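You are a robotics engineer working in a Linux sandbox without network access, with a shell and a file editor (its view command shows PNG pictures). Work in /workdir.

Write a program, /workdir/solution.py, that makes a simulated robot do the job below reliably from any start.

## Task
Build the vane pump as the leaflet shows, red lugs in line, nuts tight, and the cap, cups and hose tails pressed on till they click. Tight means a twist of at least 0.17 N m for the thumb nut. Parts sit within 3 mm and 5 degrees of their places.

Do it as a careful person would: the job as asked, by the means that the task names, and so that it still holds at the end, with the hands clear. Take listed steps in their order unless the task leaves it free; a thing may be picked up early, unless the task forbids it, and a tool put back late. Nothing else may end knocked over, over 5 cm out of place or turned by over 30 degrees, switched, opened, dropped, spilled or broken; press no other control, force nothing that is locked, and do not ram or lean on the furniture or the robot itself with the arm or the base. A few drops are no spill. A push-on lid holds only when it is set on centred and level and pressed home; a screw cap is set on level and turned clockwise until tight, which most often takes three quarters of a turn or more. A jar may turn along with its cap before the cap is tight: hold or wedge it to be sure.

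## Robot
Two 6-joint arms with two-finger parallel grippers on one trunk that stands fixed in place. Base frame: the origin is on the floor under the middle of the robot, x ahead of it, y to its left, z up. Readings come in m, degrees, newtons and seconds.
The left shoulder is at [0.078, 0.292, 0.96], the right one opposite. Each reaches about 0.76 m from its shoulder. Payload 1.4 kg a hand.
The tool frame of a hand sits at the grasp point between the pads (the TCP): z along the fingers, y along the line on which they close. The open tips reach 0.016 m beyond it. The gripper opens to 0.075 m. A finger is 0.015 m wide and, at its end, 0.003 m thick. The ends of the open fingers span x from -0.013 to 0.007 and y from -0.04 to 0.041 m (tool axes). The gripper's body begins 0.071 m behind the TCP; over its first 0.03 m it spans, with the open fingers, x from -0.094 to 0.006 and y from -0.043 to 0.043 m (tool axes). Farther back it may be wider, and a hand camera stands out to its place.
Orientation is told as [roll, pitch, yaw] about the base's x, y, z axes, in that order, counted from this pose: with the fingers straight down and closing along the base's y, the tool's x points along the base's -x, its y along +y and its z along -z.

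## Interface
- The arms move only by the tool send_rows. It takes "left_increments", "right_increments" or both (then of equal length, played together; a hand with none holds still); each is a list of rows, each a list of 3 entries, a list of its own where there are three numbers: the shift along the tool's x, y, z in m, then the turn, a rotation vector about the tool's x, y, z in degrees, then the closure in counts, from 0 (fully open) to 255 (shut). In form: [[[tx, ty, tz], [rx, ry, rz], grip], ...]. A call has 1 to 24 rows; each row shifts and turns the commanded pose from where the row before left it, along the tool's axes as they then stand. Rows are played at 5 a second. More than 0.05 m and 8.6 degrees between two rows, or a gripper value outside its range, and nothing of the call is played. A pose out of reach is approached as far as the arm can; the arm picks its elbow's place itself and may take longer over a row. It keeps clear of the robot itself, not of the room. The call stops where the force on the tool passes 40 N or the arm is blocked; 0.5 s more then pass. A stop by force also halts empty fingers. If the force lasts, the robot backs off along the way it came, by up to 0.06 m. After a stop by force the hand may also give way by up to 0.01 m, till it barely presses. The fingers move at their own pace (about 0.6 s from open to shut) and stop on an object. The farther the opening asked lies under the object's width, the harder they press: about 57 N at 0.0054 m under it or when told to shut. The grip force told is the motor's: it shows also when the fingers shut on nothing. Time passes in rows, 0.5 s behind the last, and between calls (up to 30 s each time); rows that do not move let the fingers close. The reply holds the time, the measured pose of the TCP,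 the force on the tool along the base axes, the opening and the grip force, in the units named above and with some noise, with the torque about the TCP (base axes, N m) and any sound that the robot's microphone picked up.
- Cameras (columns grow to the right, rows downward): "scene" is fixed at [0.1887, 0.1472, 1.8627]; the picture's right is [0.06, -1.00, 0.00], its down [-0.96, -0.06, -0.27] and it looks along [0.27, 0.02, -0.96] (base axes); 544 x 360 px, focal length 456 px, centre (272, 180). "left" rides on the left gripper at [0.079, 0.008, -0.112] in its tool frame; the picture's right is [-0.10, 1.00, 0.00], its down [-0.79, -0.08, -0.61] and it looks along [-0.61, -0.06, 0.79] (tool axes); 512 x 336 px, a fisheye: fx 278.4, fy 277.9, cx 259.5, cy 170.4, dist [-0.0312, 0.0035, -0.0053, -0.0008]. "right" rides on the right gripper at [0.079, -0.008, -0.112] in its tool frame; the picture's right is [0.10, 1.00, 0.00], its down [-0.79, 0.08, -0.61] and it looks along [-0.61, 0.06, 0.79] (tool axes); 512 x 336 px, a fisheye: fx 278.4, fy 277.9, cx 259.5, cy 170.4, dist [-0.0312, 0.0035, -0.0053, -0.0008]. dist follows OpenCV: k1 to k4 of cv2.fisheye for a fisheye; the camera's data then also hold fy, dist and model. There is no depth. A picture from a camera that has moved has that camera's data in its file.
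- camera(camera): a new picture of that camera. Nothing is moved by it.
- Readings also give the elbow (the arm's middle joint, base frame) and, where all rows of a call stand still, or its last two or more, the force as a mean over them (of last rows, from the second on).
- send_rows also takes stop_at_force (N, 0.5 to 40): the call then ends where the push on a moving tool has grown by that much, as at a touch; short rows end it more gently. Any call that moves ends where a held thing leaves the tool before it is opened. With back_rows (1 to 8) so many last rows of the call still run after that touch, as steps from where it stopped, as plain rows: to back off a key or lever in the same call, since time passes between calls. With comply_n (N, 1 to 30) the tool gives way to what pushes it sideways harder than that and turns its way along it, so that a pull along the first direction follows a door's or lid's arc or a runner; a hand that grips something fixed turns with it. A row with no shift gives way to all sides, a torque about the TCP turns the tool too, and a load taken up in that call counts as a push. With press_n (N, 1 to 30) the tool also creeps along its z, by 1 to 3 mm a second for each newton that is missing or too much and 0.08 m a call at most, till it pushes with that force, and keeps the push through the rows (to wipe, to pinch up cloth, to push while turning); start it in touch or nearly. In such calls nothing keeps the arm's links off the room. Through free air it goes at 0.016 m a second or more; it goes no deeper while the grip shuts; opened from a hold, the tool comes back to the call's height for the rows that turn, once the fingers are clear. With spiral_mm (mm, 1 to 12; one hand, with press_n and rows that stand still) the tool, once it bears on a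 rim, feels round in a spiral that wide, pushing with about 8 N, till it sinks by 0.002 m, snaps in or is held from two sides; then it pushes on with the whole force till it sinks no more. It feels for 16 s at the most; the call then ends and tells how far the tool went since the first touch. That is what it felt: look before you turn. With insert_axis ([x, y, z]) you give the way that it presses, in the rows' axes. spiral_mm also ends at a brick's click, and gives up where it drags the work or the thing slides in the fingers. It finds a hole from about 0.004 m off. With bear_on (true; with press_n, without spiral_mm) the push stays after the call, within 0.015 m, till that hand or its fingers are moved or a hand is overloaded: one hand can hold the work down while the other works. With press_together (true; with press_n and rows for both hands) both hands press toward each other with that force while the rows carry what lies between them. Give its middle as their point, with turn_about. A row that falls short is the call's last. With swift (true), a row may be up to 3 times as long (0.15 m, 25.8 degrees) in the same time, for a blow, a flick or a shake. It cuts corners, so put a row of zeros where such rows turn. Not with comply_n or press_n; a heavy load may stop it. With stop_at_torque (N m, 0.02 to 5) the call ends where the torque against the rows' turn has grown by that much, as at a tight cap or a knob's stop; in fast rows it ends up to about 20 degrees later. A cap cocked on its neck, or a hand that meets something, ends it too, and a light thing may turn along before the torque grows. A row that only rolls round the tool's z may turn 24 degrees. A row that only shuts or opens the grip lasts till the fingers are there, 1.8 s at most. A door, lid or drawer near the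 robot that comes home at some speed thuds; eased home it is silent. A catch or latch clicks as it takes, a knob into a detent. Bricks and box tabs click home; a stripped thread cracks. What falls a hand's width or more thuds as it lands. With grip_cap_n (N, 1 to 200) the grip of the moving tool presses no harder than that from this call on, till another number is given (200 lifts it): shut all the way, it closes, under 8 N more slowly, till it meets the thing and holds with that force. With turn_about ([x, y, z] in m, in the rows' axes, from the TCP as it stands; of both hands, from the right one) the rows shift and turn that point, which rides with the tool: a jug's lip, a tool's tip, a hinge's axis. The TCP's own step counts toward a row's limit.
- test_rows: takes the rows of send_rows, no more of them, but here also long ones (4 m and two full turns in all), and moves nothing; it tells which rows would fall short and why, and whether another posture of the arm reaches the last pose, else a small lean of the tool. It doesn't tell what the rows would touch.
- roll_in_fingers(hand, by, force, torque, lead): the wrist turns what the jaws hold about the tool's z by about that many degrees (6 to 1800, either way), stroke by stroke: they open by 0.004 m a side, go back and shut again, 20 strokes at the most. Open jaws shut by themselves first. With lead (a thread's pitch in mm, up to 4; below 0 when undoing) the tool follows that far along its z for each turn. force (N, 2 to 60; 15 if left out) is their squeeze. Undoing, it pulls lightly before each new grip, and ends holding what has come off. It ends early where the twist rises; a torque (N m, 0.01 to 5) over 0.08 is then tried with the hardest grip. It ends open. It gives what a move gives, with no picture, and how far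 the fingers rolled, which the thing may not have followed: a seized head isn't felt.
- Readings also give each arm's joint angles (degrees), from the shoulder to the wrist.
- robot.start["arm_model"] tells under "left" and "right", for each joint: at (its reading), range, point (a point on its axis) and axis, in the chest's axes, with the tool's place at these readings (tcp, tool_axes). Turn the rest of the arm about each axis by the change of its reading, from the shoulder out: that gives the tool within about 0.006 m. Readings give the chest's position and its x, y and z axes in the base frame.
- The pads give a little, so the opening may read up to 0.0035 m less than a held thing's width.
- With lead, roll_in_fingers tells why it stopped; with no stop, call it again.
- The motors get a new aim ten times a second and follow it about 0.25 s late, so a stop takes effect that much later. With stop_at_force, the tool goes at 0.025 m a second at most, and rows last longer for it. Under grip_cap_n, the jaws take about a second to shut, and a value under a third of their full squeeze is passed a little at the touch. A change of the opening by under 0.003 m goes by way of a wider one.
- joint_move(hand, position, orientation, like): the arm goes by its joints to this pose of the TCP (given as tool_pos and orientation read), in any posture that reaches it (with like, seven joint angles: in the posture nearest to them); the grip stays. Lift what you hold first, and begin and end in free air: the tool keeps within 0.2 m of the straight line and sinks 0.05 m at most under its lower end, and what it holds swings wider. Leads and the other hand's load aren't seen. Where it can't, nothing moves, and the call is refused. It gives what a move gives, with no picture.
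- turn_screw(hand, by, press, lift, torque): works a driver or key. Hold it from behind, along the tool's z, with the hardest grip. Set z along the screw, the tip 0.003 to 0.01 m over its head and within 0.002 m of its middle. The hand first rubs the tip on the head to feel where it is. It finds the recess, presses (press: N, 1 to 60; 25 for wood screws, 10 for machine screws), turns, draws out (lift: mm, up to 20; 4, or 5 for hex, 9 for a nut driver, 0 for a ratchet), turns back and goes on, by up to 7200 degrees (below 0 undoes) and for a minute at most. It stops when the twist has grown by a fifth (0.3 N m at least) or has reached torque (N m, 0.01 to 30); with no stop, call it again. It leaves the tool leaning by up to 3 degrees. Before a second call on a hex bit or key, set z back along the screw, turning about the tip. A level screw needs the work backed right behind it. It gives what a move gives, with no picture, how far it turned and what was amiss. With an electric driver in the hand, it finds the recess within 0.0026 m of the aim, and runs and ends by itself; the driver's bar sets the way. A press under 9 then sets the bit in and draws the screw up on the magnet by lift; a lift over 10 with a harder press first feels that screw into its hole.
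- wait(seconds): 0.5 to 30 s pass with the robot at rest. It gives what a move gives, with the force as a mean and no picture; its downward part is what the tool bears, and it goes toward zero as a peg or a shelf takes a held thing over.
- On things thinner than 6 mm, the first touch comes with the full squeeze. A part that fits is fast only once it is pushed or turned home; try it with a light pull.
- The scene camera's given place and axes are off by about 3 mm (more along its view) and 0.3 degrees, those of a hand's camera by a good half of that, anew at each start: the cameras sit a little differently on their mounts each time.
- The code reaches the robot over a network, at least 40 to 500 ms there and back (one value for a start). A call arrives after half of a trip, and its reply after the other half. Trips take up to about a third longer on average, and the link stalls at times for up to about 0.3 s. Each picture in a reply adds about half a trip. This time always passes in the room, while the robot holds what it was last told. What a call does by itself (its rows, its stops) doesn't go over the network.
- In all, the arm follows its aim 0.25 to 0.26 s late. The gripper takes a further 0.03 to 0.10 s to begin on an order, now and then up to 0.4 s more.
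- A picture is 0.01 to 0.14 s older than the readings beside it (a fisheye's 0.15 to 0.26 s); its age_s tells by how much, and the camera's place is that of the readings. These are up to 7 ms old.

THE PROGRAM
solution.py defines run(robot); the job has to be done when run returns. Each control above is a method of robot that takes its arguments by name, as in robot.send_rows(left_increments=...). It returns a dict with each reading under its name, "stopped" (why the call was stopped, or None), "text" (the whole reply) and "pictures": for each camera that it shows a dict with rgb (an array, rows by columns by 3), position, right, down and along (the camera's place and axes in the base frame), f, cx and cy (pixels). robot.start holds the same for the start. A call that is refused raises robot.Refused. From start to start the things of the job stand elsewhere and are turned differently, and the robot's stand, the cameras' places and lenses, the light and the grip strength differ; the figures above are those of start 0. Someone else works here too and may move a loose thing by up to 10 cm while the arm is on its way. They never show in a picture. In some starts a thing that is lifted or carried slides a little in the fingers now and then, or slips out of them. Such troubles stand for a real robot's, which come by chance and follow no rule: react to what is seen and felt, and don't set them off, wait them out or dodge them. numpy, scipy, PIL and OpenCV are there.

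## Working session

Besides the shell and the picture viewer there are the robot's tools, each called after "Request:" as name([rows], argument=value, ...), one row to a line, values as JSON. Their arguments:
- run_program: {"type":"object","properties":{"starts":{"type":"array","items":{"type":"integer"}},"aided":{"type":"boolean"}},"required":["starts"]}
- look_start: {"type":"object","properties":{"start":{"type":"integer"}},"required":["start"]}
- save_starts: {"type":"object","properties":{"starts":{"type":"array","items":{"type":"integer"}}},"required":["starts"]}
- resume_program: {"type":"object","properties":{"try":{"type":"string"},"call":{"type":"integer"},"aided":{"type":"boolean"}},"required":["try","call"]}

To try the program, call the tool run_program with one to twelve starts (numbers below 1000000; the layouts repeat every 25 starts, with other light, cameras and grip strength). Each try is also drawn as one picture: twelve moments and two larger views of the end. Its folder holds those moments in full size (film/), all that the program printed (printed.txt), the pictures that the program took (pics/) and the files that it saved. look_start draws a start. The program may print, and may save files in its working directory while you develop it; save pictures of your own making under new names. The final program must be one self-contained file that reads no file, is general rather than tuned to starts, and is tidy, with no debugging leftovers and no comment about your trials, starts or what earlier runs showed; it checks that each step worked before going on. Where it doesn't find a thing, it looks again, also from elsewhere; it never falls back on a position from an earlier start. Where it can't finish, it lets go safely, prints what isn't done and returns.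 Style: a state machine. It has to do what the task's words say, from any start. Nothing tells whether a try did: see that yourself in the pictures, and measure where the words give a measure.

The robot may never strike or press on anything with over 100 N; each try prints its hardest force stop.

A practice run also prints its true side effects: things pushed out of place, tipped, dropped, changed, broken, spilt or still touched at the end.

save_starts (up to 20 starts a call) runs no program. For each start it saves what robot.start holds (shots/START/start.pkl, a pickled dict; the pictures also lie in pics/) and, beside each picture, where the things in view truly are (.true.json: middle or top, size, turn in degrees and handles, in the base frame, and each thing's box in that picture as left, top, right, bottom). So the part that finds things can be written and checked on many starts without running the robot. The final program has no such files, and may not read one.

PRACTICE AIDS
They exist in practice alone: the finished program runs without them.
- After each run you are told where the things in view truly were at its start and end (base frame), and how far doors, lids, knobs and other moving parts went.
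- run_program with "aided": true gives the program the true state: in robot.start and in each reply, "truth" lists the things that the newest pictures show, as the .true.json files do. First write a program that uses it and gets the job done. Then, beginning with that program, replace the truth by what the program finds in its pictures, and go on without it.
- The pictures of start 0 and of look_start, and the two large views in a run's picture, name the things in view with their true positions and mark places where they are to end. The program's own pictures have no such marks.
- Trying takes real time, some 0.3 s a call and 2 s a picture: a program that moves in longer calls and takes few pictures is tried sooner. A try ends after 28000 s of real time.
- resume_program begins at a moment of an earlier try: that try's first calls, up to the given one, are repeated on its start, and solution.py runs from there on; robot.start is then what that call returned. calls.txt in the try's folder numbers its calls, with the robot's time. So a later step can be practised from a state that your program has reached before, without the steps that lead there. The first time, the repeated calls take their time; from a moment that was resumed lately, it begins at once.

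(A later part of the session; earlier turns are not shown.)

```bash
cd /workdir; cat src/20_arm.py
```

```text
# ---------------------------------------------------------------- the arm's geometry

SIGN = {"left": 1, "right": -1}
UPPER_ARM, FOREARM, WRIST, ELBOW_BEND = 0.264, 0.2523, 0.0738, 13.75
WRIST_TO_TCP = np.array([0.044, 0.0, 0.1665])
FINGERS_DOWN = np.diag([-1.0, 1.0, -1.0])
LOWEST = np.array([-140.0, -80.0, 25.0, -86.0, 5.0, -115.0])
HIGHEST = np.array([140.0, 112.0, 168.0, 86.0, 175.0, 115.0])
COMMANDABLE = np.array([[-146.0, -86.0, 23.0, -87.5, 3.0, -117.5], [170.0, 116.0, 173.0, 87.5, 177.0, 117.5]])
STIFFNESS = np.array([80.0, 80.0, 80.0, 10.0, 10.0, 10.0])
STRETCHED = 42.0
CRUISE = TABLE + 0.18
TALLEST_PART = 45


def arm_axis(side):
    return np.array([0.06, 0.3 * SIGN[side], 0.96])


def tool_pose(side, q):
    """The TCP's pose for six joint angles."""
    s = SIGN[side]
    slopes = np.radians([q[1], q[1] + q[2] - ELBOW_BEND, q[1] + q[2] + q[3]])
    links = np.array([UPPER_ARM, FOREARM, WRIST])
    swivel = turn("z", -s * q[0])
    R = swivel @ turn("y", sum(q[1:4]) - 180) @ turn("x", s * (q[4] - 90)) @ turn("z", s * q[5]) @ FINGERS_DOWN
    wrist = swivel @ [0.02 + links @ np.sin(slopes), 0, links @ np.cos(slopes)]
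    return pose(arm_axis(side) + wrist + R @ WRIST_TO_TCP, R)


def joint_angles(side, T, least_bend=LOWEST[2] - 3):
    """Joint angles for one or many poses; where the elbow would be bent less than this, the hand falls short."""
    s = SIGN[side]
    wrist = T[..., :3, 3] - T[..., :3, :3] @ WRIST_TO_TCP - arm_axis(side)
    swivel = np.arctan2(wrist[..., 1], wrist[..., 0])
    R, c, n = T[..., :3, :3] @ FINGERS_DOWN, np.cos(swivel)[..., None], np.sin(swivel)[..., None]
    out, across = c * R[..., 0, :] + n * R[..., 1, :], c * R[..., 1, :] - n * R[..., 0, :]
    slope = np.arctan2(out[..., 2], R[..., 2, 2]) + math.pi
    r = np.hypot(wrist[..., 0], wrist[..., 1]) - 0.02 - WRIST * np.sin(slope)
    z = wrist[..., 2] - WRIST * np.cos(slope)
    squares, product = UPPER_ARM ** 2 + FOREARM ** 2, 2 * UPPER_ARM * FOREARM
    r = np.minimum(r, np.sqrt(np.abs(squares + product * math.cos(math.radians(least_bend - ELBOW_BEND)) - z * z)))
    elbow = np.arccos(np.clip((r * r + z * z - squares) / product, -1, 1))
    shoulder = np.arctan2(r, z) - np.arctan2(FOREARM * np.sin(elbow), UPPER_ARM + FOREARM * np.cos(elbow))
    q = np.stack([-s * swivel, shoulder, elbow, slope - shoulder - elbow,
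                  -s * np.arcsin(np.clip(across[..., 2], -1, 1)), s * np.arctan2(across[..., 0], across[..., 1])], -1)
    return np.degrees(q) + [0, 0, ELBOW_BEND, -ELBOW_BEND, 90, 0]


# What makes the tool lie off its reading: the joints' offsets (0-5) and sag (6-8) in degrees, the shift (9-11, mm)
# and tilt (12-13) of the arm's foot, and the errors in mm of the hand's length (14) and of the links (15-18).
USUAL_FLAWS = np.array([0, -0.2, -0.3, 0, 0, 0, 0.6, 0.8, 1.0, 3, 0, -1.5, 0, -0.55, -3, -1.3, -1.3, 0.5, 0])
FLAW_SIZES = np.array([0.7, 0.5, 0.6, 3, 2, 2, 0.2, 0.3, 0.3, 3, 3, 3, 0.3, 0.35, 3, 2.5, 2.5, 2.5, 2.5])
WORKING_POSTURE = np.array([8.0, 9.0, 100.0, 71.0, 90.0, 8.0])


def foot_shift(side, flaws):
    """The readings are zeroed so that the joints' offsets hardly move the tool in a working posture."""
    offsets = flaws[:6] - USUAL_FLAWS[:6]
    return flaws[9:12] * MM + (tool_pose(side, WORKING_POSTURE) - tool_pose(side, WORKING_POSTURE + offsets))[:3, 3]


def flawed_pose(side, q, flaws):
    slopes = np.radians([q[1], q[1] + q[2] - ELBOW_BEND, q[1] + q[2] + q[3]])
    loads = np.cumsum((np.sin(slopes) * [0.8, 0.5, 0.27])[::-1])[::-1]
    T = tool_pose(side, q + flaws[:6] + np.r_[0, flaws[6:9] * loads, 0, 0])
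    links = turn("z", -SIGN[side] * q[0]) @ [flaws[15:18] @ np.sin(slopes), flaws[18], flaws[15:18] @ np.cos(slopes)]
    T = shifted(T, foot_shift(side, flaws) + (links + T[:3, 2] * flaws[14]) * MM)
    return turned_about(T, turn("x", flaws[12]) @ turn("y", flaws[13]), arm_axis(side))


def strain_for(side, q, push):
    """How far the soft joints must be aimed beyond q for the tool to exert this torque and force."""
    T = tool_pose(side, q)
    rates = np.array([twist_between(T, tool_pose(side, q + step), T[:3, 3]) for step in 0.01 * np.eye(6)]) / 0.01
    return np.degrees(rates @ (push * np.repeat([1, math.degrees(MM)], 3)) / STIFFNESS)


def downward(newtons):
    return np.multiply.outer(newtons, [0, 0, 0, 0, 0, -1.0])


def joint_room(q):
    """Degrees left to the nearest joint limit."""
    return np.minimum(q - LOWEST, HIGHEST - q).min(-1)


def paced(start, path):
    """The same way in more rows where the elbow is nearly stretched, for the arm shakes if it moves fast there."""
    return [q for a, b in zip([start, *path], path) for q in np.linspace(
        a, b, 2 + int(abs(b[2] - a[2]) / np.interp(min(a[2], b[2]), [28, 48], [1.5, 8])))[1:]]


def hand_axes(yaw, lean):
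    """Tool axes with level closing line, the fingers leaning toward the heading yaw."""
    return turn("z", yaw) @ turn("y", -lean) @ FINGERS_DOWN


def grip_for(width):
    return 255 * (1 - width / 75)


def nominal_mount(side):
    angles = [-37.77, 0, 90 + 5.6 * SIGN[side]]
    return pose([0.0788, 0.00782 * SIGN[side], -0.1132], Rotation.from_euler("xyz", angles, degrees=True).as_matrix())


# The finger's corners as the hand camera sees them, in mm: x, distance from the inner face, z.
FINGER_TIP, FINGER_KINK, FINGER_SHOULDER = (7.53, 1.7, 11.27), (7.9, 6.2, -15.4), (8.08, 21.41, -52.13)
FINGER_BACK = (-6.43, 0, 16.38), (-45.76, 0, -42.97)
# The pads end square, this many mm beyond the TCP and to either side of it.
PAD_END, PAD_SIDE = 15.4, 6.5


def finger_points(corners, sign, width):
    return (np.array(corners, float) + [0, width / 2, 0]) * [1, sign, 1]


def finger_outline(width):
    """Edges of both fingers that stand out against the bench."""
    shape = Shape(2.5)
    for sign in (1, -1):
        tip, kink, shoulder, a, b = finger_points([FINGER_TIP, FINGER_KINK, FINGER_SHOULDER, *FINGER_BACK], sign, width)
        for start, end, inward in ((tip, kink, -sign), (kink, shoulder, -sign), (a, b, sign)):
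            shape.line(start + 0.1 * (end - start), start + 0.9 * (end - start), dark=(0, inward, 0))
        shape.line(tip - [0, 0.8 * sign, 0], tip - [0, 0.2 * sign, 0], 2.0, (0, 0, -1))
    return shape


def gripper_outlines(side, width):
    """Convex pieces of the gripper that cover part of its camera's picture, in mm."""
    for sign in (1, -1):
        yield finger_points([FINGER_TIP, FINGER_KINK, (8, 0, 11), (8, 0, -15), FINGER_BACK[0], (-27, 0, -15)], sign, width)
        yield finger_points([FINGER_KINK, FINGER_SHOULDER, (8, 0, -15), (-27, 0, -15), (6, 24, -64), (6, 0, -66),
                             (-62, 0, -66), (-30, 24, -70)], sign, width)
    for y in range(-42, 42, 14):
        yield np.array([(x, y + step, z) for x in (6, -90) for step in (0, 14) for z in (-74.5, -110)])
    for y in (-20, -1, 18):
        yield np.array([(x, (width / 2 - y - step) * SIGN[side], z)
                        for x in (6, -8) for step in (0, 19) for z in (-64, -76)])


# ---------------------------------------------------------------- one arm

class Interrupted(Exception):
    """A move was stopped by an unexpected touch or by the loss of what the hand held."""


class Arm:
    """Moves one arm by its true poses and takes its pictures."""

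    LAG = np.array([0.17, 0.6, 0.38, 0.22, 0.24, 0.2])
    SLIGHT = np.array([0.06, 0.15, 0.15, 0.2, 0.2, 0.3])
    USUAL_SAG = np.array([0, 0, -0.2, 0, 0, 0])

    def __init__(self, robot, side):
        self.robot, self.side = robot, side
        self.errors = USUAL_FLAWS
        self.mount = self.first_mount = nominal_mount(side)
        self.grip, self.wood = 0, np.zeros(3, np.float32)
        self.sag = self.strain = self.USUAL_SAG
        self.weight, self.load_point = 0.0, np.zeros(3)
        self.clicked = self.touched = self.shaken = False
        self.note(robot.start)
        self.aim = self.reading

    def note(self, reply):
        self.reply, self.stopped = reply, reply["stopped"]
        R = Rotation.from_euler("xyz", reply[self.side + "_orientation"], degrees=True).as_matrix()
        self.reading = pose(reply[self.side + "_tool_pos"], R @ FINGERS_DOWN)
        self.force = np.array(reply.get(self.side + "_mean force", reply[self.side + "_wrist_force"]))
        self.torque = np.array(reply[self.side + "_wrist_torque"])
        self.width = reply[self.side + "_gripper_width"] / MM
        self.squeeze = reply[self.side + "_grasp_force"]
        self.listen(reply)

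    def listen(self, reply):
        for sound in re.findall("snap|click|pop", " ".join(re.findall("(?m)^heard.*", reply["text"]))):
            self.clicked = sound != "pop"
        return reply

    def true_pose(self, reading, errors=None):
        q = joint_angles(self.side, reading)
        return flawed_pose(self.side, q, self.errors if errors is None else errors)

    @property
    def pose(self):
        return self.true_pose(self.reading)

    @property
    def joints(self):
        return joint_angles(self.side, self.reading)

    def rough_joints(self, T):
        """About what the joints must read for the tool to lie truly at one or many poses."""
        moved = shifted(T, -foot_shift(self.side, self.errors) - T[..., :3, 2] * self.errors[14] * MM)
        return joint_angles(self.side, moved) - self.errors[:6] - [0, 0.3, 0.6, 0, 0, 0]

    def joints_for(self, T):
        wanted = q = self.rough_joints(T)
        for _ in range(2):
            q = q + wanted - self.rough_joints(flawed_pose(self.side, q, self.errors))
        return q

    def picture(self):
        if self.shaken:
            self.note(self.robot.wait(seconds=2))
        self.shaken = False
        picture = Picture(self.listen(self.robot.camera(camera=self.side))["pictures"][self.side])
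        picture.reading = picture.eye @ inverse(nominal_mount(self.side))
        picture.arm = self
        self.place(picture)
        for piece in gripper_outlines(self.side, self.width):
            picture.hide(carry(picture.tool, piece * MM), 3)
        return picture

    def place(self, picture):
        picture.tool = self.true_pose(picture.reading)
        picture.eye, picture.wood = picture.tool @ self.mount, self.wood

    def find_mount(self, data):
        """Fits the camera's place on the hand to the open fingers in its picture."""
        picture, shape = Picture(data), finger_outline(self.width)
        picture.eye = self.mount
        loose = spread([0.15] * 3, [0.9, 0.9, 2.2], self.mount[:3, :3])
        start = best_shifts(picture, shape, np.eye(4), 8)[0][1]
        fit = Fit(picture, shape, np.eye(4), loose, self.mount[:3, 3], start, reach=8)
        fit = Fit(picture, shape, np.eye(4), loose, self.mount[:3, 3], fit.pose, reach=4)
        if fit.support > 0.6:
            self.mount = self.first_mount = inverse(fit.pose) @ self.mount
        return fit

    def play(self, aims, grip=None, **options):
        """Sends the commanded pose through these poses; ends early at a stop."""
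        self.grip = self.grip if grip is None else int(np.clip(round(grip), 0, 255))
        steps, last = [], self.aim
        for aim in aims:
            twist = twist_between(last, aim, last[:3, 3])
            count = max(1, math.ceil(max(np.linalg.norm(twist[:3]) / 8.4, np.linalg.norm(twist[3:]) / 49)))
            steps += [twisted(last, twist * (k + 1) / count, last[:3, 3]) for k in range(count)]
            last = aim
        for first in range(0, len(steps), 24):
            chain = [self.aim] + steps[first:first + 24]
            moves = [inverse(a) @ b for a, b in zip(chain, chain[1:])]
            rows = [[m[:3, 3].round(7).tolist(), np.degrees(to_rotvec(m[:3, :3])).round(5).tolist(), self.grip]
                    for m in moves]
            self.note(self.robot.send_rows(**{self.side + "_increments": rows}, **options))
            self.aim = chain[-1]
            if self.stopped or "out of reach" in self.reply["text"]:
                dbg("   !!", [line[:150] for line in self.reply["text"].splitlines() if not line.startswith(("left", "right", "chest", "time"))])
                self.anchor(self.aim_for(self.joints, np.zeros(6)))
                return False
        return True

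    def anchor(self, aim=None):
        """Sets the commanded pose outright, for it is lost at a stop and creeps while the hand works in touch."""
        self.aim, stopped = self.aim if aim is None else aim, self.stopped
        angles = Rotation.from_matrix(self.aim[:3, :3] @ FINGERS_DOWN).as_euler("xyz", degrees=True)
        try:
            self.note(self.robot.joint_move(hand=self.side, position=self.aim[:3, 3].tolist(), orientation=angles.tolist(),
                                            like=list(self.reply[self.side + "_joint angles"])))
        except self.robot.Refused:
            dbg("   !! anchor refused")
            if aim is not None:
                self.aim = self.reading
        self.stopped = stopped

    def aim_for(self, q, push, lead=0.0):
        """The pose to command for the joints to read q while the tool bears its load and exerts this push."""
        T = tool_pose(self.side, q)
        push = push + np.r_[np.cross(T[:3, :3] @ self.load_point, UP), UP] * self.weight
        self.strain = self.sag + (strain_for(self.side, q, push) if push.any() else 0)
        return tool_pose(self.side, np.clip(q + lead + self.strain, *COMMANDABLE))

    def reach(self, path, rest=3, grip=None, pushes=None, grip_first=False, **options):
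        """Follows joint angles as they shall read, leading each joint by its friction.

        In touch with something, pushes gives the torque and force that the tool shall exert, in all rows or each."""
        held, aims, free = self.joints, [self.aim] * grip_first, pushes is None
        lead = np.clip(joint_angles(self.side, self.aim) - self.strain - held, -self.LAG, self.LAG)
        if free:
            path = paced(held, path)
            bends = np.array([held, *path])[:, 2]
            self.shaken |= bends.min() < STRETCHED - 6 and np.ptp(bends) > 5
        for q, push in zip(path, np.broadcast_to(np.zeros(6) if free else pushes, (len(path), 6))):
            moving = np.abs(q - held) > self.SLIGHT
            lead, held = np.where(moving, np.sign(q - held) * self.LAG, lead), np.where(moving, q, held)
            aims.append(self.aim_for(q, push, lead))
        done = self.play(aims + aims[-1:] * rest, grip, **options)
        self.touched |= not free
        if free and self.stopped:
            raise Interrupted(self.stopped)
        if done and free and rest >= 2:
            self.sag = np.clip(self.sag + (path[-1] - self.joints) * [0, 0.3, 0.3, 0.3, 0.2, 0], -2, 2)
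        return done

    def line(self, T, pace=20.0):
        """Joint angles along the straight way to T, pace mm a row at the most."""
        start = self.pose
        twist = twist_between(start, T, start[:3, 3])
        count = max(1, math.ceil(max(np.linalg.norm(twist[:3]) * 3, np.linalg.norm(twist[3:])) / pace))
        return [self.joints_for(twisted(start, twist * (k + 1) / count, start[:3, 3])) for k in range(count)]

    def move(self, T, pace=20.0, **options):
        return self.reach(self.line(T, pace), **options)

    def miss(self, T):
        """How far the tool lies from T, in mm."""
        return (self.pose - T)[:3, 3] / MM

    def settle(self, T, tolerance, tries=3):
        """Goes straight to T and corrects until the tool lies within so many mm of it."""
        beyond = np.zeros(3)
        for _ in range(tries):
            self.move(shifted(T, beyond), 10, rest=2)
            dbg("     settle", self.miss(T))
            if np.linalg.norm(self.miss(T)) < tolerance:
                return True
            beyond -= 0.3 * np.clip(self.miss(T), -4, 4) * MM
        return False

    def rise(self, height, **options):
        """Goes up by so many mm, as straight as the joints allow."""
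        start, z = self.joints, self.reading[2, 3]
        heights = z + np.linspace(0, height, math.ceil(height / 10) + 1)[1:] * MM
        return self.reach([self.raised(start, h, LOWEST[2]) for h in heights], **options)

    def ease(self):
        """Takes all strain off the joints, so that the tool stays where it is."""
        return self.play([self.aim_for(self.joints, np.zeros(6))])

    def open_to(self, width, **options):
        return self.play([self.aim], grip_for(width), **options)

    def raised(self, q, height, least_bend=STRETCHED):
        """The posture with the TCP at least this high, as nearly over its place as the joints allow."""
        T = tool_pose(self.side, q)
        if T[2, 3] >= height:
            return q
        return np.clip(joint_angles(self.side, shifted(T, UP * (height - T[2, 3])), min(q[2], least_bend)), LOWEST, HIGHEST)

    def climb(self, q, height):
        z = tool_pose(self.side, q)[2, 3]
        return [self.raised(q, h) for h in np.linspace(z, height, math.ceil(max(height - z, 0) / 0.02) + 1)]

    def travel(self, T, relief=None, load=np.zeros((0, 3)), **options):
        """Goes up, across and down to T, high enough for the hand and the points of its load to clear the relief."""
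        if self.touched:
            self.touched = False
            self.anchor()
        start, end = self.joints, self.joints_for(T)
        count = math.ceil(max(np.abs(end - start).max() / 6, math.dist(self.pose[:3, 3], T[:3, 3]) / 0.035, 1))
        across, heights = np.linspace(start, end, count + 1), np.full(count + 1, CRUISE)
        if relief:
            poses = np.array([flawed_pose(self.side, q, self.errors) for q in np.linspace(start, end, 4 * count + 1)])
            points = np.r_[hand_points(self.side, round(max(self.width, options.get("opening", 0)))), load]
            lowest = (poses[:, 2, :3] @ points.T).min(1) + poses[:, 2, 3]
            depths = np.maximum(relief.depths(poses, points)[-1], (TABLE - lowest) / MM + TALLEST_PART)
            needed = np.pad(poses[:, 2, 3] + (depths + 15) * MM + self.reading[2, 3] - self.pose[2, 3], 4, "edge")
            needed = np.array([needed[4 * k:4 * k + 9].max() for k in range(count + 1)])
            heights = np.minimum(np.maximum.accumulate(needed), np.maximum.accumulate(needed[::-1])[::-1])
        self.sag = self.sag + (self.USUAL_SAG - self.sag) * min(count / 12, 0.6)
        ascent = self.climb(start, heights[0])[1:]
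        if "opening" in options:
            if ascent:
                self.reach(ascent, 0)
            ascent, options["grip"] = [], grip_for(options.pop("opening"))
        path = [self.raised(q, height) for q, height in zip(across[1:-1], heights[1:])]
        return self.reach(ascent + path + self.climb(end, heights[-1])[::-1], **options)

    def park(self, relief=None):
        place = pose([0.27, 0.37 * SIGN[self.side], 1.0], hand_axes(10 * SIGN[self.side], 10))
        if np.linalg.norm(self.miss(place)) > 30:
            self.travel(place, relief, rest=0, opening=0)
```

```bash
cd /workdir; cat src/30_parts.py src/35_seats.py src/90_dbg.py
```

```text
# ---------------------------------------------------------------- the pump and its parts, in mm

DECK, HOUSING, BOLT_CIRCLE, SHAFT_X, WING = 17.4, 51.2, 41.5, -3.5, 88.0
PORT_X, POST_X, POST_SEAT, POST_TOP, STUD_TOP, SHAFT_TOP = -37.5, 14.5, 29.5, 52.0, 98.4, 105.4
STUDS = [flat(a)[:2] * BOLT_CIRCLE for a in (0, 120, 240)]
DOWELS = [flat(a)[:2] * BOLT_CIRCLE for a in (60, -60)]
LUG = rectangle(-55.7, -49.5, -5.8, 5.8)


def at(x, y, z, yaw=0.0):
    return pose(np.array([x, y, z]) * MM, turn("z", yaw))


def base_shape():
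    shape = Shape(2.5).prism(rectangle(-65.4, 58.2, -114.8, 114.8), 0, DECK, 0, 0, 0)
    for z in (0, DECK):
        for a, b in (((-65.4, -104), (-65.4, 104)), ((58.2, -104), (58.2, 104)),
                     ((-56, 114.8), (48, 114.8)), ((-56, -114.8), (48, -114.8))):
            shape.line((*a, z), (*b, z))
    shape.cylinder(0, 0, 52, DECK, HOUSING, side=0).prism(rectangle(-55.5, -51.5, -5.8, 5.8), DECK, 50.2)
    for y in (WING, -WING):
        shape.circle(PORT_X, y, 5.1, DECK, dark=1).outline(rectangle(-62.5, -50, y - 13.1, y + 13.1), DECK)
        shape.cylinder(POST_X, y, 19.9, DECK, 23.4, side=0).cylinder(POST_X, y, 13.6, 23.4, POST_SEAT, side=0)
        shape.cylinder(POST_X, y, 3.75, POST_SEAT, POST_TOP, foot=0)
    for hole in DOWELS:
        shape.circle(*hole, 3.9, HOUSING, dark=1)
    for stud in STUDS:
        shape.cylinder(*stud, 2.85, HOUSING, STUD_TOP, foot=0)
    shape.prism(rectangle(SHAFT_X - 5.3, SHAFT_X + 5.3, -5.3, 5.3), HOUSING, 78.2)
    return shape.cylinder(SHAFT_X, 0, 4.9, 78.2, SHAFT_TOP, foot=0)


def lathe(steps, upper_bore=0.0, lower_bore=0.0):
    """Each step is a radius between two heights, and the bevel of its upper edge where it has one."""
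    shape = Shape(1.5)
    for r, z0, z1, bevel in ((*step, 0)[:4] for step in steps):
        shape.cylinder(0, 0, r, z0, z1 - bevel, 0.3 if bevel else 1)
        if bevel:
            shape.cylinder(0, 0, r - bevel, z1 - bevel, z1, 0.8, 0, 0)
    for bore, z in ((upper_bore, steps[-1][2] - 0.01), (lower_bore, 0.01)):
        if bore:
            shape.circle(0, 0, bore, z, dark=1)
    return shape


def tube(inner, outer, z0, z1):
    return Shape().cylinder(0, 0, outer, z0, z1, bore=(0, 0, inner))


def rotor_shape():
    shape = Shape(2).cylinder(0, 0, 28.5, 0, 30).outline(rectangle(-5.6, 5.6, -5.6, 5.6), 30, dark=1)
    for R in (turn("z", a) for a in range(0, 360, 90)):
        shape.line(R @ [11.1, -2.8, 30], R @ [11.1, 2.8, 30], 1, R[:, 0])
        for sign in (1, -1):
            shape.line(R @ [11.1, 2.8 * sign, 30], R @ [28, 2.8 * sign, 30], 1, -sign * R[:, 1])
    return shape


def ring_shape():
    shape = Shape(2.5).cylinder(0, 0, 50, 0, 30, bore=(0, 0, 33)).circle(0, 0, 33, 30).circle(0, 0, 33, 0, 0.5)
    for holes, r in ((STUDS, 3.4), (DOWELS, 4.4)):
        for hole in holes:
            shape.circle(*hole, r, 30, dark=1)
    return shape.prism(LUG, 0, 29.3)


def plate_shape():
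    shape = Shape(2.5).cylinder(0, 0, 50, 0, 8).cylinder(SHAFT_X, 0, 18.6, 8, 19.7).circle(SHAFT_X, 0, 15.7, 19.7)
    for hole in STUDS:
        shape.circle(*hole, 3.2, 8, dark=1)
    return shape.prism(LUG, 0, 7.3)


BASE = base_shape()


# Each paint spans two hues (bluer, greener and brighter than the wood), give or take some blueness.
PAINTS = {"wood": ((0.03, 0.0, 0.35), (-0.12, 0.01, -0.7), 0.12), "steel": ((0.48, -0.04, 0.7), (0.36, -0.03, -0.1), 0.11),
          "iron": ((0.53, -0.04, -0.4), (0.25, -0.02, -1.2), 0.12), "black": ((0.46, -0.04, -0.5), (0.2, -0.02, -1.7), 0.14),
          "felt": ((0.28, 0.0, 0.55), (0.26, 0.0, 0.2), 0.055), "brass": ((-0.3, 0.2, 0.5), (-0.9, 0.3, -0.7), 0.18),
          "orange": ((-0.75, 0.2, 0.25), (-1.1, 0.3, -0.5), 0.12), "blue": ((0.9, -0.14, -0.4), (1.3, -0.17, -0.8), 0.2),
          "red": ((-0.4, -0.33, -0.45), (-0.75, -0.38, -1.1), 0.2), "seal": ((-0.1, -0.13, -0.1), (-0.4, -0.2, -0.5), 0.12)}


def paint_share(hues, paint):
    """For each of these hues, how likely it is to be this paint rather than wood or something else."""
    def likelihood(lit, shaded, leeway):
        scale = np.float32([1 / leeway, 16, 4])
        span, away = (np.float32(shaded) - np.float32(lit)) * scale, (hues - np.float32(lit)) * scale
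        away -= np.clip(away @ span / (span @ span), 0, 1)[..., None] * span
        return np.exp(-0.5 * np.einsum("...i,...i", away, away))

    own = likelihood(*PAINTS[paint])
    return own / (own + 0.1 + (0 if paint == "wood" else likelihood(*PAINTS["wood"])))


# Where a part is gripped: on the middle of the pads, or, to draw it near from afar, at their very ends.
PAD, *TIPS = np.array([[-1.0, 0.0, 7.0], [-1.0, 0.0, 10.5], [-3.5, 0.0, 13.0], [-6.5, 0.0, 15.4]]) * MM


class Kind:
    """A sort of part.

    A grip is a point between the pads, the fingers' heading and the width there.
    marks pairs paints with the shapes that bear them; the first is the one to look for.
    push gives the height at which the fingertips can bear on it, if that is not its top, and their opening."""

    def __init__(self, name, shape, marks, grips, period=0, flips=False, tumbles=True, weight=0.3, push=(None, 0)):
        self.name, self.shape, self.period, self.weight = name, shape, period, weight
        self.flips, self.tumbles = flips, tumbles
        marks = [(paint, region or shape) for paint, region in marks]
        self.paint, self.painted = marks[0]
        self.squeeze = 35.0 if weight < 1 else 55.0
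        self.points = np.concatenate(list(shape.pieces()))
        self.height, self.radius = self.points[:, 2].max(), np.hypot(*self.points[:, :2].T).max()
        self.middle, self.shoulder, self.spread_to_push = UP * self.height / 2, push[0] or self.height / MM, push[1]
        over = pose(UP * self.height, turn("y", 180))
        turns = [pose(R=turn("z", a)) for a in range(0, 360, period or 15)]
        self.symmetries = np.array(turns + [over @ T for T in turns if flips])
        self.rests = [np.eye(4)] + [over] * (tumbles and not flips)
        if tumbles:
            centre = next(marks[0][1].pieces())[:, 2].mean()
            self.rests.append(pose([0, centre, self.points[:, 1].max()], turn("x", 90)))
            self.rests += [pose([-centre, 0, self.points[:, 0].max()], turn("y", 90))] * bool(period)
        self.skins = [[(paint, region.upper_side(rest)) for paint, region in marks] for rest in self.rests]
        slants = [(0, lean, PAD) for lean in (range(-170, 181, 10) if tumbles else range(-30, 41, 10))]
        slants += itertools.product((-5, 0, 5) if grips[0][2] > 2 * self.radius / MM / 3 else (0,), np.arange(45, 58, 2.5), [PAD])
        slants += itertools.product([0], (52, 54, 56, 57, 58, 59, 60, 61), TIPS)
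        self.grasps = np.array([pose(np.array(point) * MM, hand_axes(yaw + aside, lean)) @ pose(-pad)
                                for point, yaw, _ in grips for aside, lean, pad in slants])
        self.widths = np.repeat([width for _, _, width in grips], len(slants))
        self.shallow = np.tile([math.dist(pad, PAD) / MM * 0.7 for _, _, pad in slants], len(grips))

    def like_rest(self, T):
        """Of the poses in which the part looks as at T, the one that is nearest to one of its rests."""
        return max(T @ self.symmetries, key=lambda like: max(rest[2, :3] @ like[2, :3] for rest in self.rests))


def round_kind(name, shape, mark, grips, **options):
    return Kind(name, shape, [mark], [((0, 0, height), 0, width) for height, width in grips], **options)


DOWEL = round_kind("dowel pin", lathe([(3.9, 0, 28)]), ("steel", None), [(23, 7.8)], flips=True)
NUT = round_kind("thumb nut", lathe([(5.9, 0, 12.2), (10.8, 12.2, 23.6)], 3.1, 3.1), ("brass", tube(3, 11, 12.2, 24)),
                 [(19, 22), (3, 11.8)])
FILTER = round_kind("felt filter", lathe([(10.9, 0, 25.5)], 4.4, 4.4), ("felt", tube(4.4, 11, 0, 26)), [(20, 22)],
                    flips=True, push=(None, 10))
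CAP = round_kind("bearing cap", lathe([(22.4, 0, 22, 1.4), (11, 22, 35, 1.4)], 0, 19), ("black", None), [(32, 22)])
CUP = round_kind("filter cup", lathe([(17.4, 0, 41, 2.5)], 0, 14), ("orange", None), [(30, 35)], push=(None, 6))
BLUE_TAIL, RED_TAIL = (round_kind(colour + " hose tail", lathe([(4.8, 0, 12), (9.8, 12, 26, 1.2), (4.1, 26, 43)], 2.6, 2.6),
                                  (colour, tube(4.4, 10, 12, 26)), [(26.5, 20)], push=(26, 11)) for colour in ("blue", "red"))
BEARING = round_kind("ball bearing", lathe([(15, 0, 8.3)], 5.1).circle(0, 0, 12.3, 8.3).circle(0, 0, 7.75, 8.3),
                     ("seal", tube(7.4, 12.6, 0, 8.6)), [(12, 30)], tumbles=False, push=(None, 16))
VANE = Kind("carbon vane", Shape(1.5).prism(rectangle(-8.4, 8.4, -2.4, 2.4), 0, 29), [("black", None)],
            [((x, 0, 26), 0, 4.8) for x in (0, -4, 4)] + [((0, 0, 25), 90, 16.8)], 180, flips=True)
ROTOR = Kind("slotted rotor", rotor_shape(), [("iron", tube(8, 28.5, 0, 30))],
             [((0, 0, 23), yaw, 57) for yaw in range(0, 90, 15)], 90, tumbles=False, weight=4.7, push=(None, 30))
RING = Kind("cylinder ring", ring_shape(), [("steel", tube(33, 50, 0, 30)), ("red", Shape().prism(LUG, 20, 29.3))],
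            [((*flat(a)[:2] * BOLT_CIRCLE, 22), a + side, 17) for a in range(0, 360, 15) if abs(a - 180) > 15
             for side in (90, -90)], 360, tumbles=False, weight=3.5, push=(None, 73))
PLATE = Kind("end plate", plate_shape(), [("steel", tube(8, 50, 0, 8)), ("red", Shape().prism(LUG, 0, 7.3))],
             [((SHAFT_X, 0, 18.5), yaw, 37.2) for yaw in range(0, 360, 15)], 360, tumbles=False, weight=1.8,
             push=(None, 31))


class Stand:
    """A wooden block that holds parts ready in its sockets."""

    TOP = 17

    def __init__(self, width, length, sockets, holes=(), pegs=()):
        self.shape = Shape(2.5).prism(rectangle(-width / 2, width / 2, -length / 2, length / 2), 0, self.TOP)
        self.half, self.sockets = np.array([width, length]) / 2 * MM, sockets
        for x, y, r in holes:
            self.shape.circle(x, y, r, self.TOP, 2.0, dark=1)
            self.sockets += [(kind, at(x, y, 4.5)) for kind in (DOWEL, BLUE_TAIL, RED_TAIL)]
        for peg in pegs:
            self.shape.cylinder(*peg, 2.4, self.TOP, 27, 0, 0, 0)


HOLDER = Stand(36, 135.4, [(VANE, at(0, y, 8)) for y in (-48, -16, 16, 48)])
RACK = Stand(83.6, 196, [], [(22, 78, 4.4), (22, 34, 4.4), (22, -18, 5.1), (22, -70, 5.1)], [(-22, 70), (-22, 14), (-22, -42)])


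# ---------------------------------------------------------------- the steps of the leaflet

class Seat:
    """A part's place on the pump and the way into it.

    On its way down the part has to find an opening at each of the heights in mouths; a peg goes into a hole, any
    other part over a post. It lands short mm beside the opening, tilted about a pivot with one of the headings in lows
    as its lowest side, is drawn on with drag times its downward push, and may be wiggled about the upright by twist
    degrees. Where the fingers cannot follow, it glides the last drop mm. Then it lies loose, or a thread or a click
    holds it. Before all that it hovers so many mm over the first opening."""

    def __init__(self, kind, place, mouths, tilt, short, drop, peg=False, hold=None, twist=0, pivots=None, lows=None,
                 drag=0.7, hover=18):
        self.kind, self.place, self.tilt, self.short, self.drop, self.drag = kind, place, tilt, short, drop, drag
        self.mouths = [mouth - place[2, 3] / MM for mouth in mouths]
        self.hover = self.mouths[0] + hover
        self.peg, self.hold, self.twist, self.pivots, self.lows = peg, hold, twist, pivots or [place[:2, 3] / MM], lows


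LID = HOUSING + 30
ROTOR_SEAT = Seat(ROTOR, at(SHAFT_X, 0, HOUSING), [SHAFT_TOP], 6, 4, 12, twist=5)
SEATS = [
    *(Seat(DOWEL, at(*hole, 39.4), [HOUSING], 8, 4, 6, peg=True) for hole in DOWELS),
    ROTOR_SEAT,
    Seat(RING, at(0, 0, HOUSING), [STUD_TOP], 6, 3, 20, twist=3, pivots=STUDS, lows=[0, 120, 240]),
    *(Seat(VANE, at(SHAFT_X, 0, HOUSING, a) @ at(19.8, 0, 0), [LID], 8, 3, 20, peg=True, twist=2, lows=[a + 125, a - 125],
           hover=31) for a in (0, 90, 180, 270)),
    Seat(PLATE, at(0, 0, LID), [SHAFT_TOP], 5, 3, 5, twist=3, pivots=[(SHAFT_X, 0)]),
    *(Seat(NUT, at(*stud, LID + 8), [STUD_TOP], 8, 2.5, 5, hold="thread") for stud in STUDS),
    Seat(BEARING, at(SHAFT_X, 0, LID + 15), [SHAFT_TOP], 6, 4, 6),
    Seat(CAP, at(SHAFT_X, 0, LID + 8), [LID + 19.7], 6, 4, 0, hold="click"),
    *(Seat(FILTER, at(POST_X, y, POST_SEAT + 1.7), [POST_TOP], 8, 3.5, 8, drag=1.0) for y in (WING, -WING)),
    *(Seat(CUP, at(POST_X, y, 23.4), [POST_SEAT + 27.2, POST_SEAT], 4, 2, 0, hold="click") for y in (WING, -WING)),
    Seat(BLUE_TAIL, at(PORT_X, WING, 5.4), [DECK], 8, 4.5, 0, peg=True, hold="click"),
    Seat(RED_TAIL, at(PORT_X, -WING, 5.4), [DECK], 8, 4.5, 0, peg=True, hold="click"),
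]


import sys, time, pickle, traceback
np.set_printoptions(linewidth=250, suppress=True, precision=1)
cv2.setNumThreads(1)
SHOTS = []
import resource
def dbg_cpu(): return "cpu %.0f rss %d" % (time.process_time(), resource.getrusage(0).ru_maxrss >> 10)
def dbg_shot(p, items, tag):
    im = cv2.resize(p.rgb, None, fx=2, fy=2, interpolation=cv2.INTER_CUBIC)
    for sh, T in items:
        for u in p.project(carry(T, visible_edges(p, sh, T)[0])): cv2.circle(im, (int((u[0]+.5)*32), int((u[1]+.5)*32)), 9, (0, 255, 0), -1, cv2.LINE_AA, 4)
    cv2.putText(im, '%d %s' % (len(SHOTS), tag), (280, 30), 0, 0.8, (255, 255, 0), 2); cv2.imwrite('s%03d.jpg' % len(SHOTS), im[..., ::-1])
    d = {k: v for k, v in p.__dict__.items() if k not in ('arm', 'tones', 'rgb', 'free')}; d['free'] = np.packbits(p.free); d['png'] = cv2.imencode('.png', p.rgb)[1]
    pickle.dump(dict(pic=d, tag=tag, poses=[T for _, T in items], side=p.arm.side, width=p.arm.width, truth=JOB[0].robot.truth, fitted=len(JOB[0].bench.fitted) if JOB[0].bench else -1, pump=JOB[0].bench and JOB[0].bench.pump), open('s%03d.pkl' % len(SHOTS), 'wb'))
    print('     shot', len(SHOTS), tag); SHOTS.append(tag)
def dbg_truth(job):
    kind = job.seat.kind; P = job.bench.pump @ job.seat.place; c = carry(P, kind.middle); L = [t for t in job.robot.truth if t['name'] == kind.name]
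    if not L: return ''
    t = min(L, key=lambda t: math.dist(t['centre'], c))
    return 'TRUTH %s foot %.0f tilt %s yaw %s' % ((np.array(t['centre']) - c) / MM, (t['foot_top_z'][0] - TABLE) / MM, t['tilt'], t['yaw'])
def dbg_search(job, before):
    now = job.bench.things; f = lambda t: '%s(%d,%d,%d)r%d/%.2f' % (t.kind.name, *((t.middle - [0, 0, TABLE]) * 1e3), t.rest, t.score)
    same = lambda a, b: a.kind is b.kind and math.dist(a.middle, b.middle) < .012 and a.rest == b.rest
    print('   SEARCH', len(now), 'of', 20 - len(job.bench.fitted), 'gone', [f(a) for a in before if not any(same(a, b) for b in now)], 'new', [f(a) for a in now if not any(same(a, b) for b in before)])
    print('   truth', [(t['name'], np.round(np.array(t['centre']) * 1e3).tolist(), t['tilt']) for t in job.robot.seen if t['name'] == job.seat.kind.name][-8:])
class Tap:
    def __init__(s, robot): s.r = robot; s.start = robot.start; s.Refused = robot.Refused; s.truth = []; s.seen = []; s.n = 0; s.f = open('trace.txt', 'w', buffering=1)
    def __getattr__(s, n):
        def f(**k):
            x = getattr(s.r, n)(**k); s.n += 1
            s.f.write('%d %s %s\n%s\n' % (s.n, n, {a: (len(b) if 'incr' in a else b) for a, b in k.items()}, '' if n == 'camera' else x['text']))
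            for l in x['text'].splitlines():
                if l.startswith('heard'): print('   >>', l)
            if x.get('truth'): s.truth = x['truth']; s.seen = [t for t in s.seen if not any(t['name'] == u['name'] and math.dist(t['centre'], u['centre']) < .002 for u in s.truth)][-60:] + s.truth
            return x
        return f
JOB = []
def run(robot):
    out = sys.stdout; sys.stdout = open('log.txt', 'w', buffering=1); t = time.time()
    try:
        JOB.append(Job(Tap(robot))); JOB[0].run()
    except Exception:
        traceback.print_exc(file=sys.stdout); print(traceback.format_exc().splitlines()[-1], file=out)
    print('real %.0f' % (time.time() - t)); sys.stdout = out; print('fitted', JOB[0].bench and len(JOB[0].bench.fitted), 'calls', JOB[0].robot.n, 'real %.0f' % (time.time() - t))
```

```bash
cd /workdir; cp -r src src_048; cat src/47_things.py src/45_find.py
```

```text
# ---------------------------------------------------------------- finding the parts

class Thing:
    """A loose part where it was seen last, and how well it was seen."""

    def __init__(self, kind, T, score=0.0):
        self.kind, self.pose, self.score = kind, T, score

    @property
    def middle(self):
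        return carry(self.pose, self.kind.middle)

    @property
    def rest(self):
        """Which of its kind's ways to rest it is nearest to."""
        return int(np.argmax([rest[2, :3] @ self.pose[2, :3] for rest in self.kind.rests]))

    @property
    def solid(self):
        return self.kind.shape, self.pose

    def overlaps(self, other):
        return math.dist(self.middle[:2], other.middle[:2]) < 0.8 * (self.kind.radius + other.kind.radius) + 3 * MM

    def spread(self, slide, yaw):
        """Covariance of its pose as it rests, about its middle."""
        turns = self.kind.period or abs(self.pose[2, 2]) < 0.5
        return spread([0.3, 0.3, yaw if turns else 0.01], [slide, slide, min(slide, 1.5)])

    def settled(self, T):
        """The same part, level, where this pose puts it."""
        yaw = math.degrees(to_rotvec(T[:3, :3] @ self.pose[:3, :3].T)[2])
        turned = turned_about(self.pose, turn("z", yaw), self.middle)
        return Thing(self.kind, shifted(turned, carry(T, self.kind.middle) - self.middle), self.score)


def paint_at(picture, pixels, paint):
    return float(paint_share(picture.hues_of(read(picture.rgb, pixels[None])), paint).mean()) if len(pixels) else 0.0


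def paint_match(picture, thing, blockers=()):
    """How well the part shows its colours, on its upper side or else on its flank; None where it is mostly hidden."""
    eye, kind = picture.eye[:3, 3], thing.kind
    own_eye = carry(inverse(thing.pose), eye)

    def match(paint, skin):
        points = carry(thing.pose, skin)
        shown = picture.shows(picture.project(points)) & ~kind.shape.hides(skin, own_eye, -MM)
        for shape, T in blockers:
            shown &= ~shape.hides(carry(inverse(T), points), carry(inverse(T), eye))
        return [paint_at(picture, picture.project(points[shown]), paint)] if shown.mean() > 0.3 else []

    main, *others = (match(*mark) for mark in kind.skins[thing.rest])
    for _, _, r, z0, z1, *_ in kind.painted.rounds[:1] if kind.tumbles and thing.rest == 0 else ():
        main += match(kind.paint, np.array([flat(heading(own_eye) + a) * r + UP * z for a in range(-40, 41, 20)
                                            for z in np.linspace(z0, z1, 6)[1:-1]]))
    return max(main) * (0.7 + 0.3 * min(sum(others, []), default=max(main))) if main else None


def paint_beyond(picture, thing):
    """How much of what lies just outside the part's outline has its colour too."""
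    hull = cv2.convexHull(np.float32(picture.project(carry(thing.pose, thing.kind.points))))[:, 0]
    ahead = np.roll(hull, -1, 0) - hull
    weights = np.cumsum(np.linalg.norm(ahead, axis=1))
    sides = np.searchsorted(weights, (np.arange(32) + 0.5) / 32 * weights[-1])
    pixels = hull[sides] + ahead[sides] / 2 + 3 * unit(ahead[sides])[:, ::-1] * [1, -1]
    return paint_at(picture, pixels[picture.shows(pixels)], thing.kind.paint)


def near(solids, point, reach=0.2):
    return [(shape, T) for shape, T in solids if math.dist(T[:2, 3], point[:2]) < reach]


def glimpse(picture, thing, slide, yaw, blockers=()):
    """Looks for a part within some mm and degrees of its expected pose: the part as seen and the fit."""
    shape, middle = thing.kind.shape, thing.middle
    reach = round(2 * slide * MM * picture.focal[0] / math.dist(picture.eye[:3, 3], middle))
    starts = [T for _, T in best_shifts(picture, shape, thing.pose, reach, blockers, 2)] if reach > 3 else [None]
    found = []
    for start in starts:
        fit = Fit(picture, shape, thing.pose, thing.spread(slide, yaw), middle, start, blockers)
        seen = thing.settled(fit.pose)
        seen.score = fit.support * (paint_match(picture, seen, blockers) or 0.0) ** 0.5
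        found.append((seen, fit))
    return max(found, key=lambda entry: entry[0].score - 0.02 * entry[1].surprise)


def height_seen(picture, seat, pump, blockers):
    """How many mm over its seat a part shows, and how clearly."""
    found, goal = [], pump @ seat.place
    for height in np.arange(0, seat.mouths[0] + 3, 2.5):
        thing = Thing(seat.kind, shifted(goal, UP * height * MM))
        fit = Fit(picture, seat.kind.shape, thing.pose, spread([0.7, 0.7, 1], [0.4, 0.4, 1]), thing.middle, None, blockers, 3)
        paint = paint_match(picture, Thing(seat.kind, fit.pose), blockers)
        found.append((fit.support * (0.5 if paint is None else paint ** 0.5), (fit.pose - goal)[2, 3] / MM))
    dbg("   heights", " ".join("%.1f:%.2f" % each[::-1] for each in found))
    return max(found)[::-1]


def peaks_of(score, apart, least, count):
    """The cells of a map's highest peaks."""
    size = 2 * round(apart * MM / CELL) + 1
    cells = np.argwhere((score >= cv2.dilate(score, np.ones((size, size)))) & (score > least))
    return [tuple(cell) for cell in cells[np.argsort(-score[tuple(cells.T)])][:count]]


class Overview:
    """What several pictures together show at each of some heights over the bench."""

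    HEIGHTS = np.array([8, 17, 27, 37])

    def __init__(self, pictures, tall=()):
        self.pictures = pictures
        self.paints = np.zeros((len(self.HEIGHTS), *BENCH.shape[:2], len(PAINTS)), np.float32)
        self.edges = np.zeros((*BENCH.shape[:2], 2), np.float32)
        self.weights = np.zeros(self.paints.shape[:3], np.float32)
        for picture in map(copy.copy, pictures):
            hues = picture.hues_of(cv2.GaussianBlur(picture.rgb, (0, 0), 0.7))
            shares = np.stack([paint_share(hues, paint) for paint in PAINTS], -1)
            for shape, T in tall:
                for piece in shape.pieces():
                    picture.hide(carry(T, piece), 1)
            for k, height in enumerate(self.HEIGHTS):
                points = BENCH + np.float32(UP * height * MM)
                pixels = cv2.resize(np.float32(picture.project(cv2.resize(points, None, fx=0.25, fy=0.25))), BENCH.shape[1::-1])
                weight = picture.shows(pixels) * np.float32(0.01 / ((points - picture.eye[:3, 3]) ** 2).sum(-1) ** 2)
                self.paints[k] += cv2.remap(shares, pixels, None, cv2.INTER_LINEAR) * weight[..., None]
                self.weights[k] += weight
                if height == Stand.TOP:
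                    self.edges += edge_field(read(picture.tones, pixels), 0.05) * cv2.erode(weight, None)[..., None]
        self.paints /= self.weights[..., None] + 1e-4
        self.edges /= self.weights[list(self.HEIGHTS).index(Stand.TOP), ..., None] + 1e-4
        self.bare = self.plane("wood", 0) > 0.55

    def views_of(self, point, count):
        """The nearest pictures that show this point."""
        showing = [picture for picture in self.pictures if picture.shows(picture.project(point))]
        return sorted(showing, key=lambda picture: math.dist(picture.eye[:3, 3], point))[:count]

    def plane(self, paint, height):
        return np.ascontiguousarray(self.paints[np.abs(self.HEIGHTS - height / MM).argmin(), ..., list(PAINTS).index(paint)])

    def stand(self, stand, where, before):
        """The pose of a wooden block in these cells, found by its upper edges and what it holds; else the one before."""
        points, runs, _, weights = (np.concatenate(column) for column in zip(*stand.shape.edges))
        top, guesses = np.abs(points[:, 2] - stand.TOP * MM) < 1e-6, []
        offsets = cells_around(np.linalg.norm(points, axis=1).max() / MM + 3)
        wood = cv2.blur(self.plane("wood", stand.TOP * MM), (25, 25)) * where
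        held = [(self.plane(kind.paint, T[2, 3] + 0.7 * kind.height), T[:3, 3]) for kind, T in stand.sockets]
        for R in (turn("z", yaw) for yaw in range(0, 180, 4)):
            kernel = np.zeros(offsets.shape, np.float32)
            cells = np.round((points[top] @ R.T)[:, :2] / CELL).astype(int) + len(offsets) // 2
            angles = 2 * np.arctan2(*(runs[top] @ R.T).T[1::-1])
            np.add.at(kernel, tuple(cells.T), np.stack([np.cos(angles), -np.sin(angles)], 1) * weights[top, None])
            score = sum(cv2.filter2D(self.edges[..., k], -1, kernel[..., k]) for k in (0, 1)) / weights[top].sum()
            for plane, place in held:
                score += np.roll(plane, -np.round((R @ place)[:2] / CELL).astype(int), (0, 1)) / len(held) / 2
            guesses += [(score[cell] * wood[cell], pose(BENCH[cell], R)) for cell in peaks_of(score * wood, 20, 0.1, 2)]
        found = []
        guesses = [T @ at(0, 0, 0, half) for _, T in sorted(guesses, key=lambda guess: -guess[0])[:5] for half in (0, 180)]
        for T in guesses + [before] * (before is not None):
            if fits := [Fit(picture, stand.shape, T, spread([0.3, 0.3, 3], [3, 3, 1.5])) for picture in self.views_of(T[:3, 3], 3)]:
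                found.append((np.mean([fit.support for fit in fits]) + 0.1 * (T is before),
                              max(fits, key=lambda fit: fit.support * fit.seen).pose))
        support, T = max(found, key=lambda entry: entry[0], default=(0, None))
        return on_table(T) if support > 0.45 else before

    def guesses(self, kind, stands, where, count):
        """Where a part of this kind may rest, by its colour: for each place, the part in its different turns."""
        floor = np.zeros(BENCH.shape[:2])
        for stand, T in stands:
            floor[(np.abs(carry(inverse(T), BENCH)[..., :2]) < stand.half).all(-1)] = stand.TOP * MM
            yield from ([Thing(kind, T @ place, 0.08)] for each, place in stand.sockets
                        if each is kind and where[cell_of((T @ place)[:3, 3])])
        distance = np.linalg.norm(cells_around(kind.radius / MM + 20), axis=-1)
        for rest, ((_, skin), *_) in zip(kind.rests, kind.skins):
            skin = carry(rest, skin)
            radii = np.hypot(*skin[:, :2].T) / MM
            inside = (distance <= min(radii.max(), kind.radius / MM) + 0.5) & (distance >= radii.min() - 2)
            outside = np.abs(distance - radii.max() - 9) < 4
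            score = sum((floor == level) * cv2.filter2D(self.plane(kind.paint, skin[:, 2].mean() + level), -1,
                                                        inside / inside.sum() - outside / outside.sum())
                        for level in np.unique(floor)) * where
            period = kind.period or (1 if rest[2, 2] ** 2 > 0.5 else 180 if kind.flips else 360)
            for cell in peaks_of(score, kind.radius / MM + 4, max(0.08, 0.4 * score.max()), count):
                yield [Thing(kind, pose(BENCH[cell] + UP * floor[cell], turn("z", yaw)) @ rest, 0.03 * rest[2, 2] ** 3)
                       for yaw in range(0, period, 12)]

    def judged(self, turns, blockers):
        """The best of these guesses at one part, refined and scored in the nearest pictures."""
        blockers, best = near(blockers, turns[0].middle), Thing(turns[0].kind, turns[0].pose)
        views = list(itertools.islice((picture for picture in self.views_of(best.middle, 8)
                                       if share_shown(picture, *best.solid) > 0.7
                                       and paint_match(picture, best, blockers) is not None), 3))
        if len(turns) > 1:
            turns.sort(key=lambda thing: -sum(best_shifts(picture, *thing.solid, 4)[0][0] * (paint_match(picture, thing) or 0)
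                                              for picture in views[:2]))
        for guess in turns[:2] if views else ():
            seen = [glimpse(picture, guess, 3, 6, blockers)[0] for picture in views]
            scores = [each.score * (1 - paint_beyond(picture, each)) for picture, each in zip(views, seen)]
            thing = seen[int(np.argmax(scores))]
            thing.score = float(np.mean(scores)) + guess.score
            best = max(best, thing, key=lambda each: each.score)
        return best

    def things(self, kinds, stands, solids, where):
        """Looks for one part of each kind listed, the large ones first; where tells how likely each cell is to hold any."""
        found = []
        for kind in sorted(set(kinds), key=lambda kind: (-kind.radius, kind.name)):
            guesses = self.guesses(kind, stands, where * ~covered([thing.solid for thing in found], 2), 2 * kinds.count(kind) + 4)
            own, judged = [], [self.judged(turns, solids) for turns in guesses]
            for thing in judged:
                thing.score -= 0.3 * (1 - where[cell_of(thing.middle)])
            for thing in sorted(judged, key=lambda thing: -thing.score):
                if thing.score > 0.3 and not any(thing.overlaps(other) for other in own):
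                    own.append(thing)
            found += own[:kinds.count(kind)]
            self.spare = getattr(self, "spare", []) + own[kinds.count(kind):]  # dbg
        return found


def cell_of(point):
    return tuple(np.clip(np.round((point - BENCH[0, 0])[:2] / CELL).astype(int), 0, np.array(BENCH.shape[:2]) - 1))


def widened(cells, margin):
    return cv2.distanceTransform(np.uint8(~cells), cv2.DIST_L2, 3) <= margin * MM / CELL


def covered(solids, margin):
    """The bench's cells within some mm of these solids."""
    cells = np.zeros(BENCH.shape[:2], np.uint8)
    for shape, T in solids:
        for piece in shape.pieces():
            corners = (carry(T, piece) - BENCH[0, 0])[:, 1::-1] / CELL
            cv2.fillConvexPoly(cells, cv2.convexHull(np.round(corners * 8).astype(np.int32)), 1, shift=3)
    return widened(cells > 0, margin)


# ---------------------------------------------------------------- finding the pump

CELL = 2.5 * MM
BENCH = np.float32(np.mgrid[0.14:0.92:CELL, -0.66:0.74:CELL, TABLE:1].transpose(1, 2, 3, 0)[:, :, 0])


def cells_around(reach):
    """The offsets, in mm, of the bench's cells up to so many mm from one of them."""
    count = math.ceil(reach * MM / CELL)
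    return np.moveaxis(np.mgrid[-count:count + 1, -count:count + 1], 0, -1) * CELL / MM


def on_bench(picture, image, z=TABLE):
    """An image laid on the bench's grid, and where the picture shows that grid."""
    pixels = picture.project(BENCH + UP * (z - TABLE))
    return read(image, pixels), picture.shows(pixels)


def learn_wood(arm, pictures):
    """Takes the bench's colour in this arm's camera as the measure of all other colours."""
    within_reach = np.linalg.norm(BENCH[..., :2] - [0.5, 0], axis=-1) < 0.4
    own = [picture for picture in pictures if picture.arm is arm]
    colours = np.concatenate([rgb[shown & within_reach] for rgb, shown in (on_bench(p, p.rgb) for p in own)])
    arm.wood = arm.wood + own[0].hues_of(np.median(colours, 0))
    for picture in own:
        arm.place(picture)


def pump_guesses(pictures):
    """Poses at which the pump's blue base may lie, the likeliest first."""
    blue, seen = np.zeros(BENCH.shape[:2], np.float32), np.ones(BENCH.shape[:2], np.float32)
    for picture in pictures:
        colours, shown = on_bench(picture, picture.rgb, TABLE + DECK * MM)
        blue += shown * (np.abs(picture.hues_of(colours) - [0.76, 0, -0.2]) < [0.15, 0.1, 0.6]).all(-1)
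        seen += shown
    guesses = []
    for yaw in range(-90, 90, 10):
        local = np.abs(cells_around(160) @ turn("z", yaw)[:2, :2])
        deck = (local < [62, 115]).all(-1) * 2.0 - (local < [85, 138]).all(-1)
        score = cv2.filter2D(blue / seen, -1, deck)
        guesses.append((score.max(), yaw, BENCH[np.unravel_index(score.argmax(), score.shape)]))
    return [pose(middle, turn("z", yaw + half)) for _, yaw, middle in sorted(guesses, key=lambda g: -g[0])[:3]
            for half in (0, 180)]


def share_shown(picture, shape, T):
    return picture.shows(picture.project(carry(T, shape.samples(UP)[0]))).mean()


def best_fit(pictures, shape, guesses, blockers=()):
    """The best fit of the pump's shape near any of these poses, and the picture that shows it."""
    tried = []
    for rank, guess in itertools.product(range(min(len(pictures), 3)), guesses):
        picture = sorted(pictures, key=lambda p: -share_shown(p, shape, guess) ** 2 / math.dist(p.eye[:3, 3], guess[:3, 3]))[rank]
        tried.append((locate(picture, shape, guess, spread([3] * 3, [15] * 3), blockers), picture))
        if tried[-1][0].support > 0.72 and tried[-1][0].seen > 100:
            break
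    return max(tried, key=lambda entry: entry[0].support * min(entry[0].seen, 100))


def find_pump(arms, pictures):
    """A calibration from all these pictures, or None where they do not show the pump."""
    fit, first = best_fit(pictures, BASE, pump_guesses(pictures))
    if fit.support < 0.55:
        return None
    calibration = Calibration(arms, fit.pose)
    calibration.add(first, fit)
    near = [p for p in pictures if p is not first and math.dist(p.eye[:3, 3], fit.pose[:3, 3]) < 0.48]
    near.sort(key=lambda p: math.dist(p.eye[:3, 3], fit.pose[:3, 3]) / max(share_shown(p, BASE, fit.pose), 0.01))
    for _ in range(2):
        near = [picture for picture in near if not calibration.learn(picture)]
    return calibration
```

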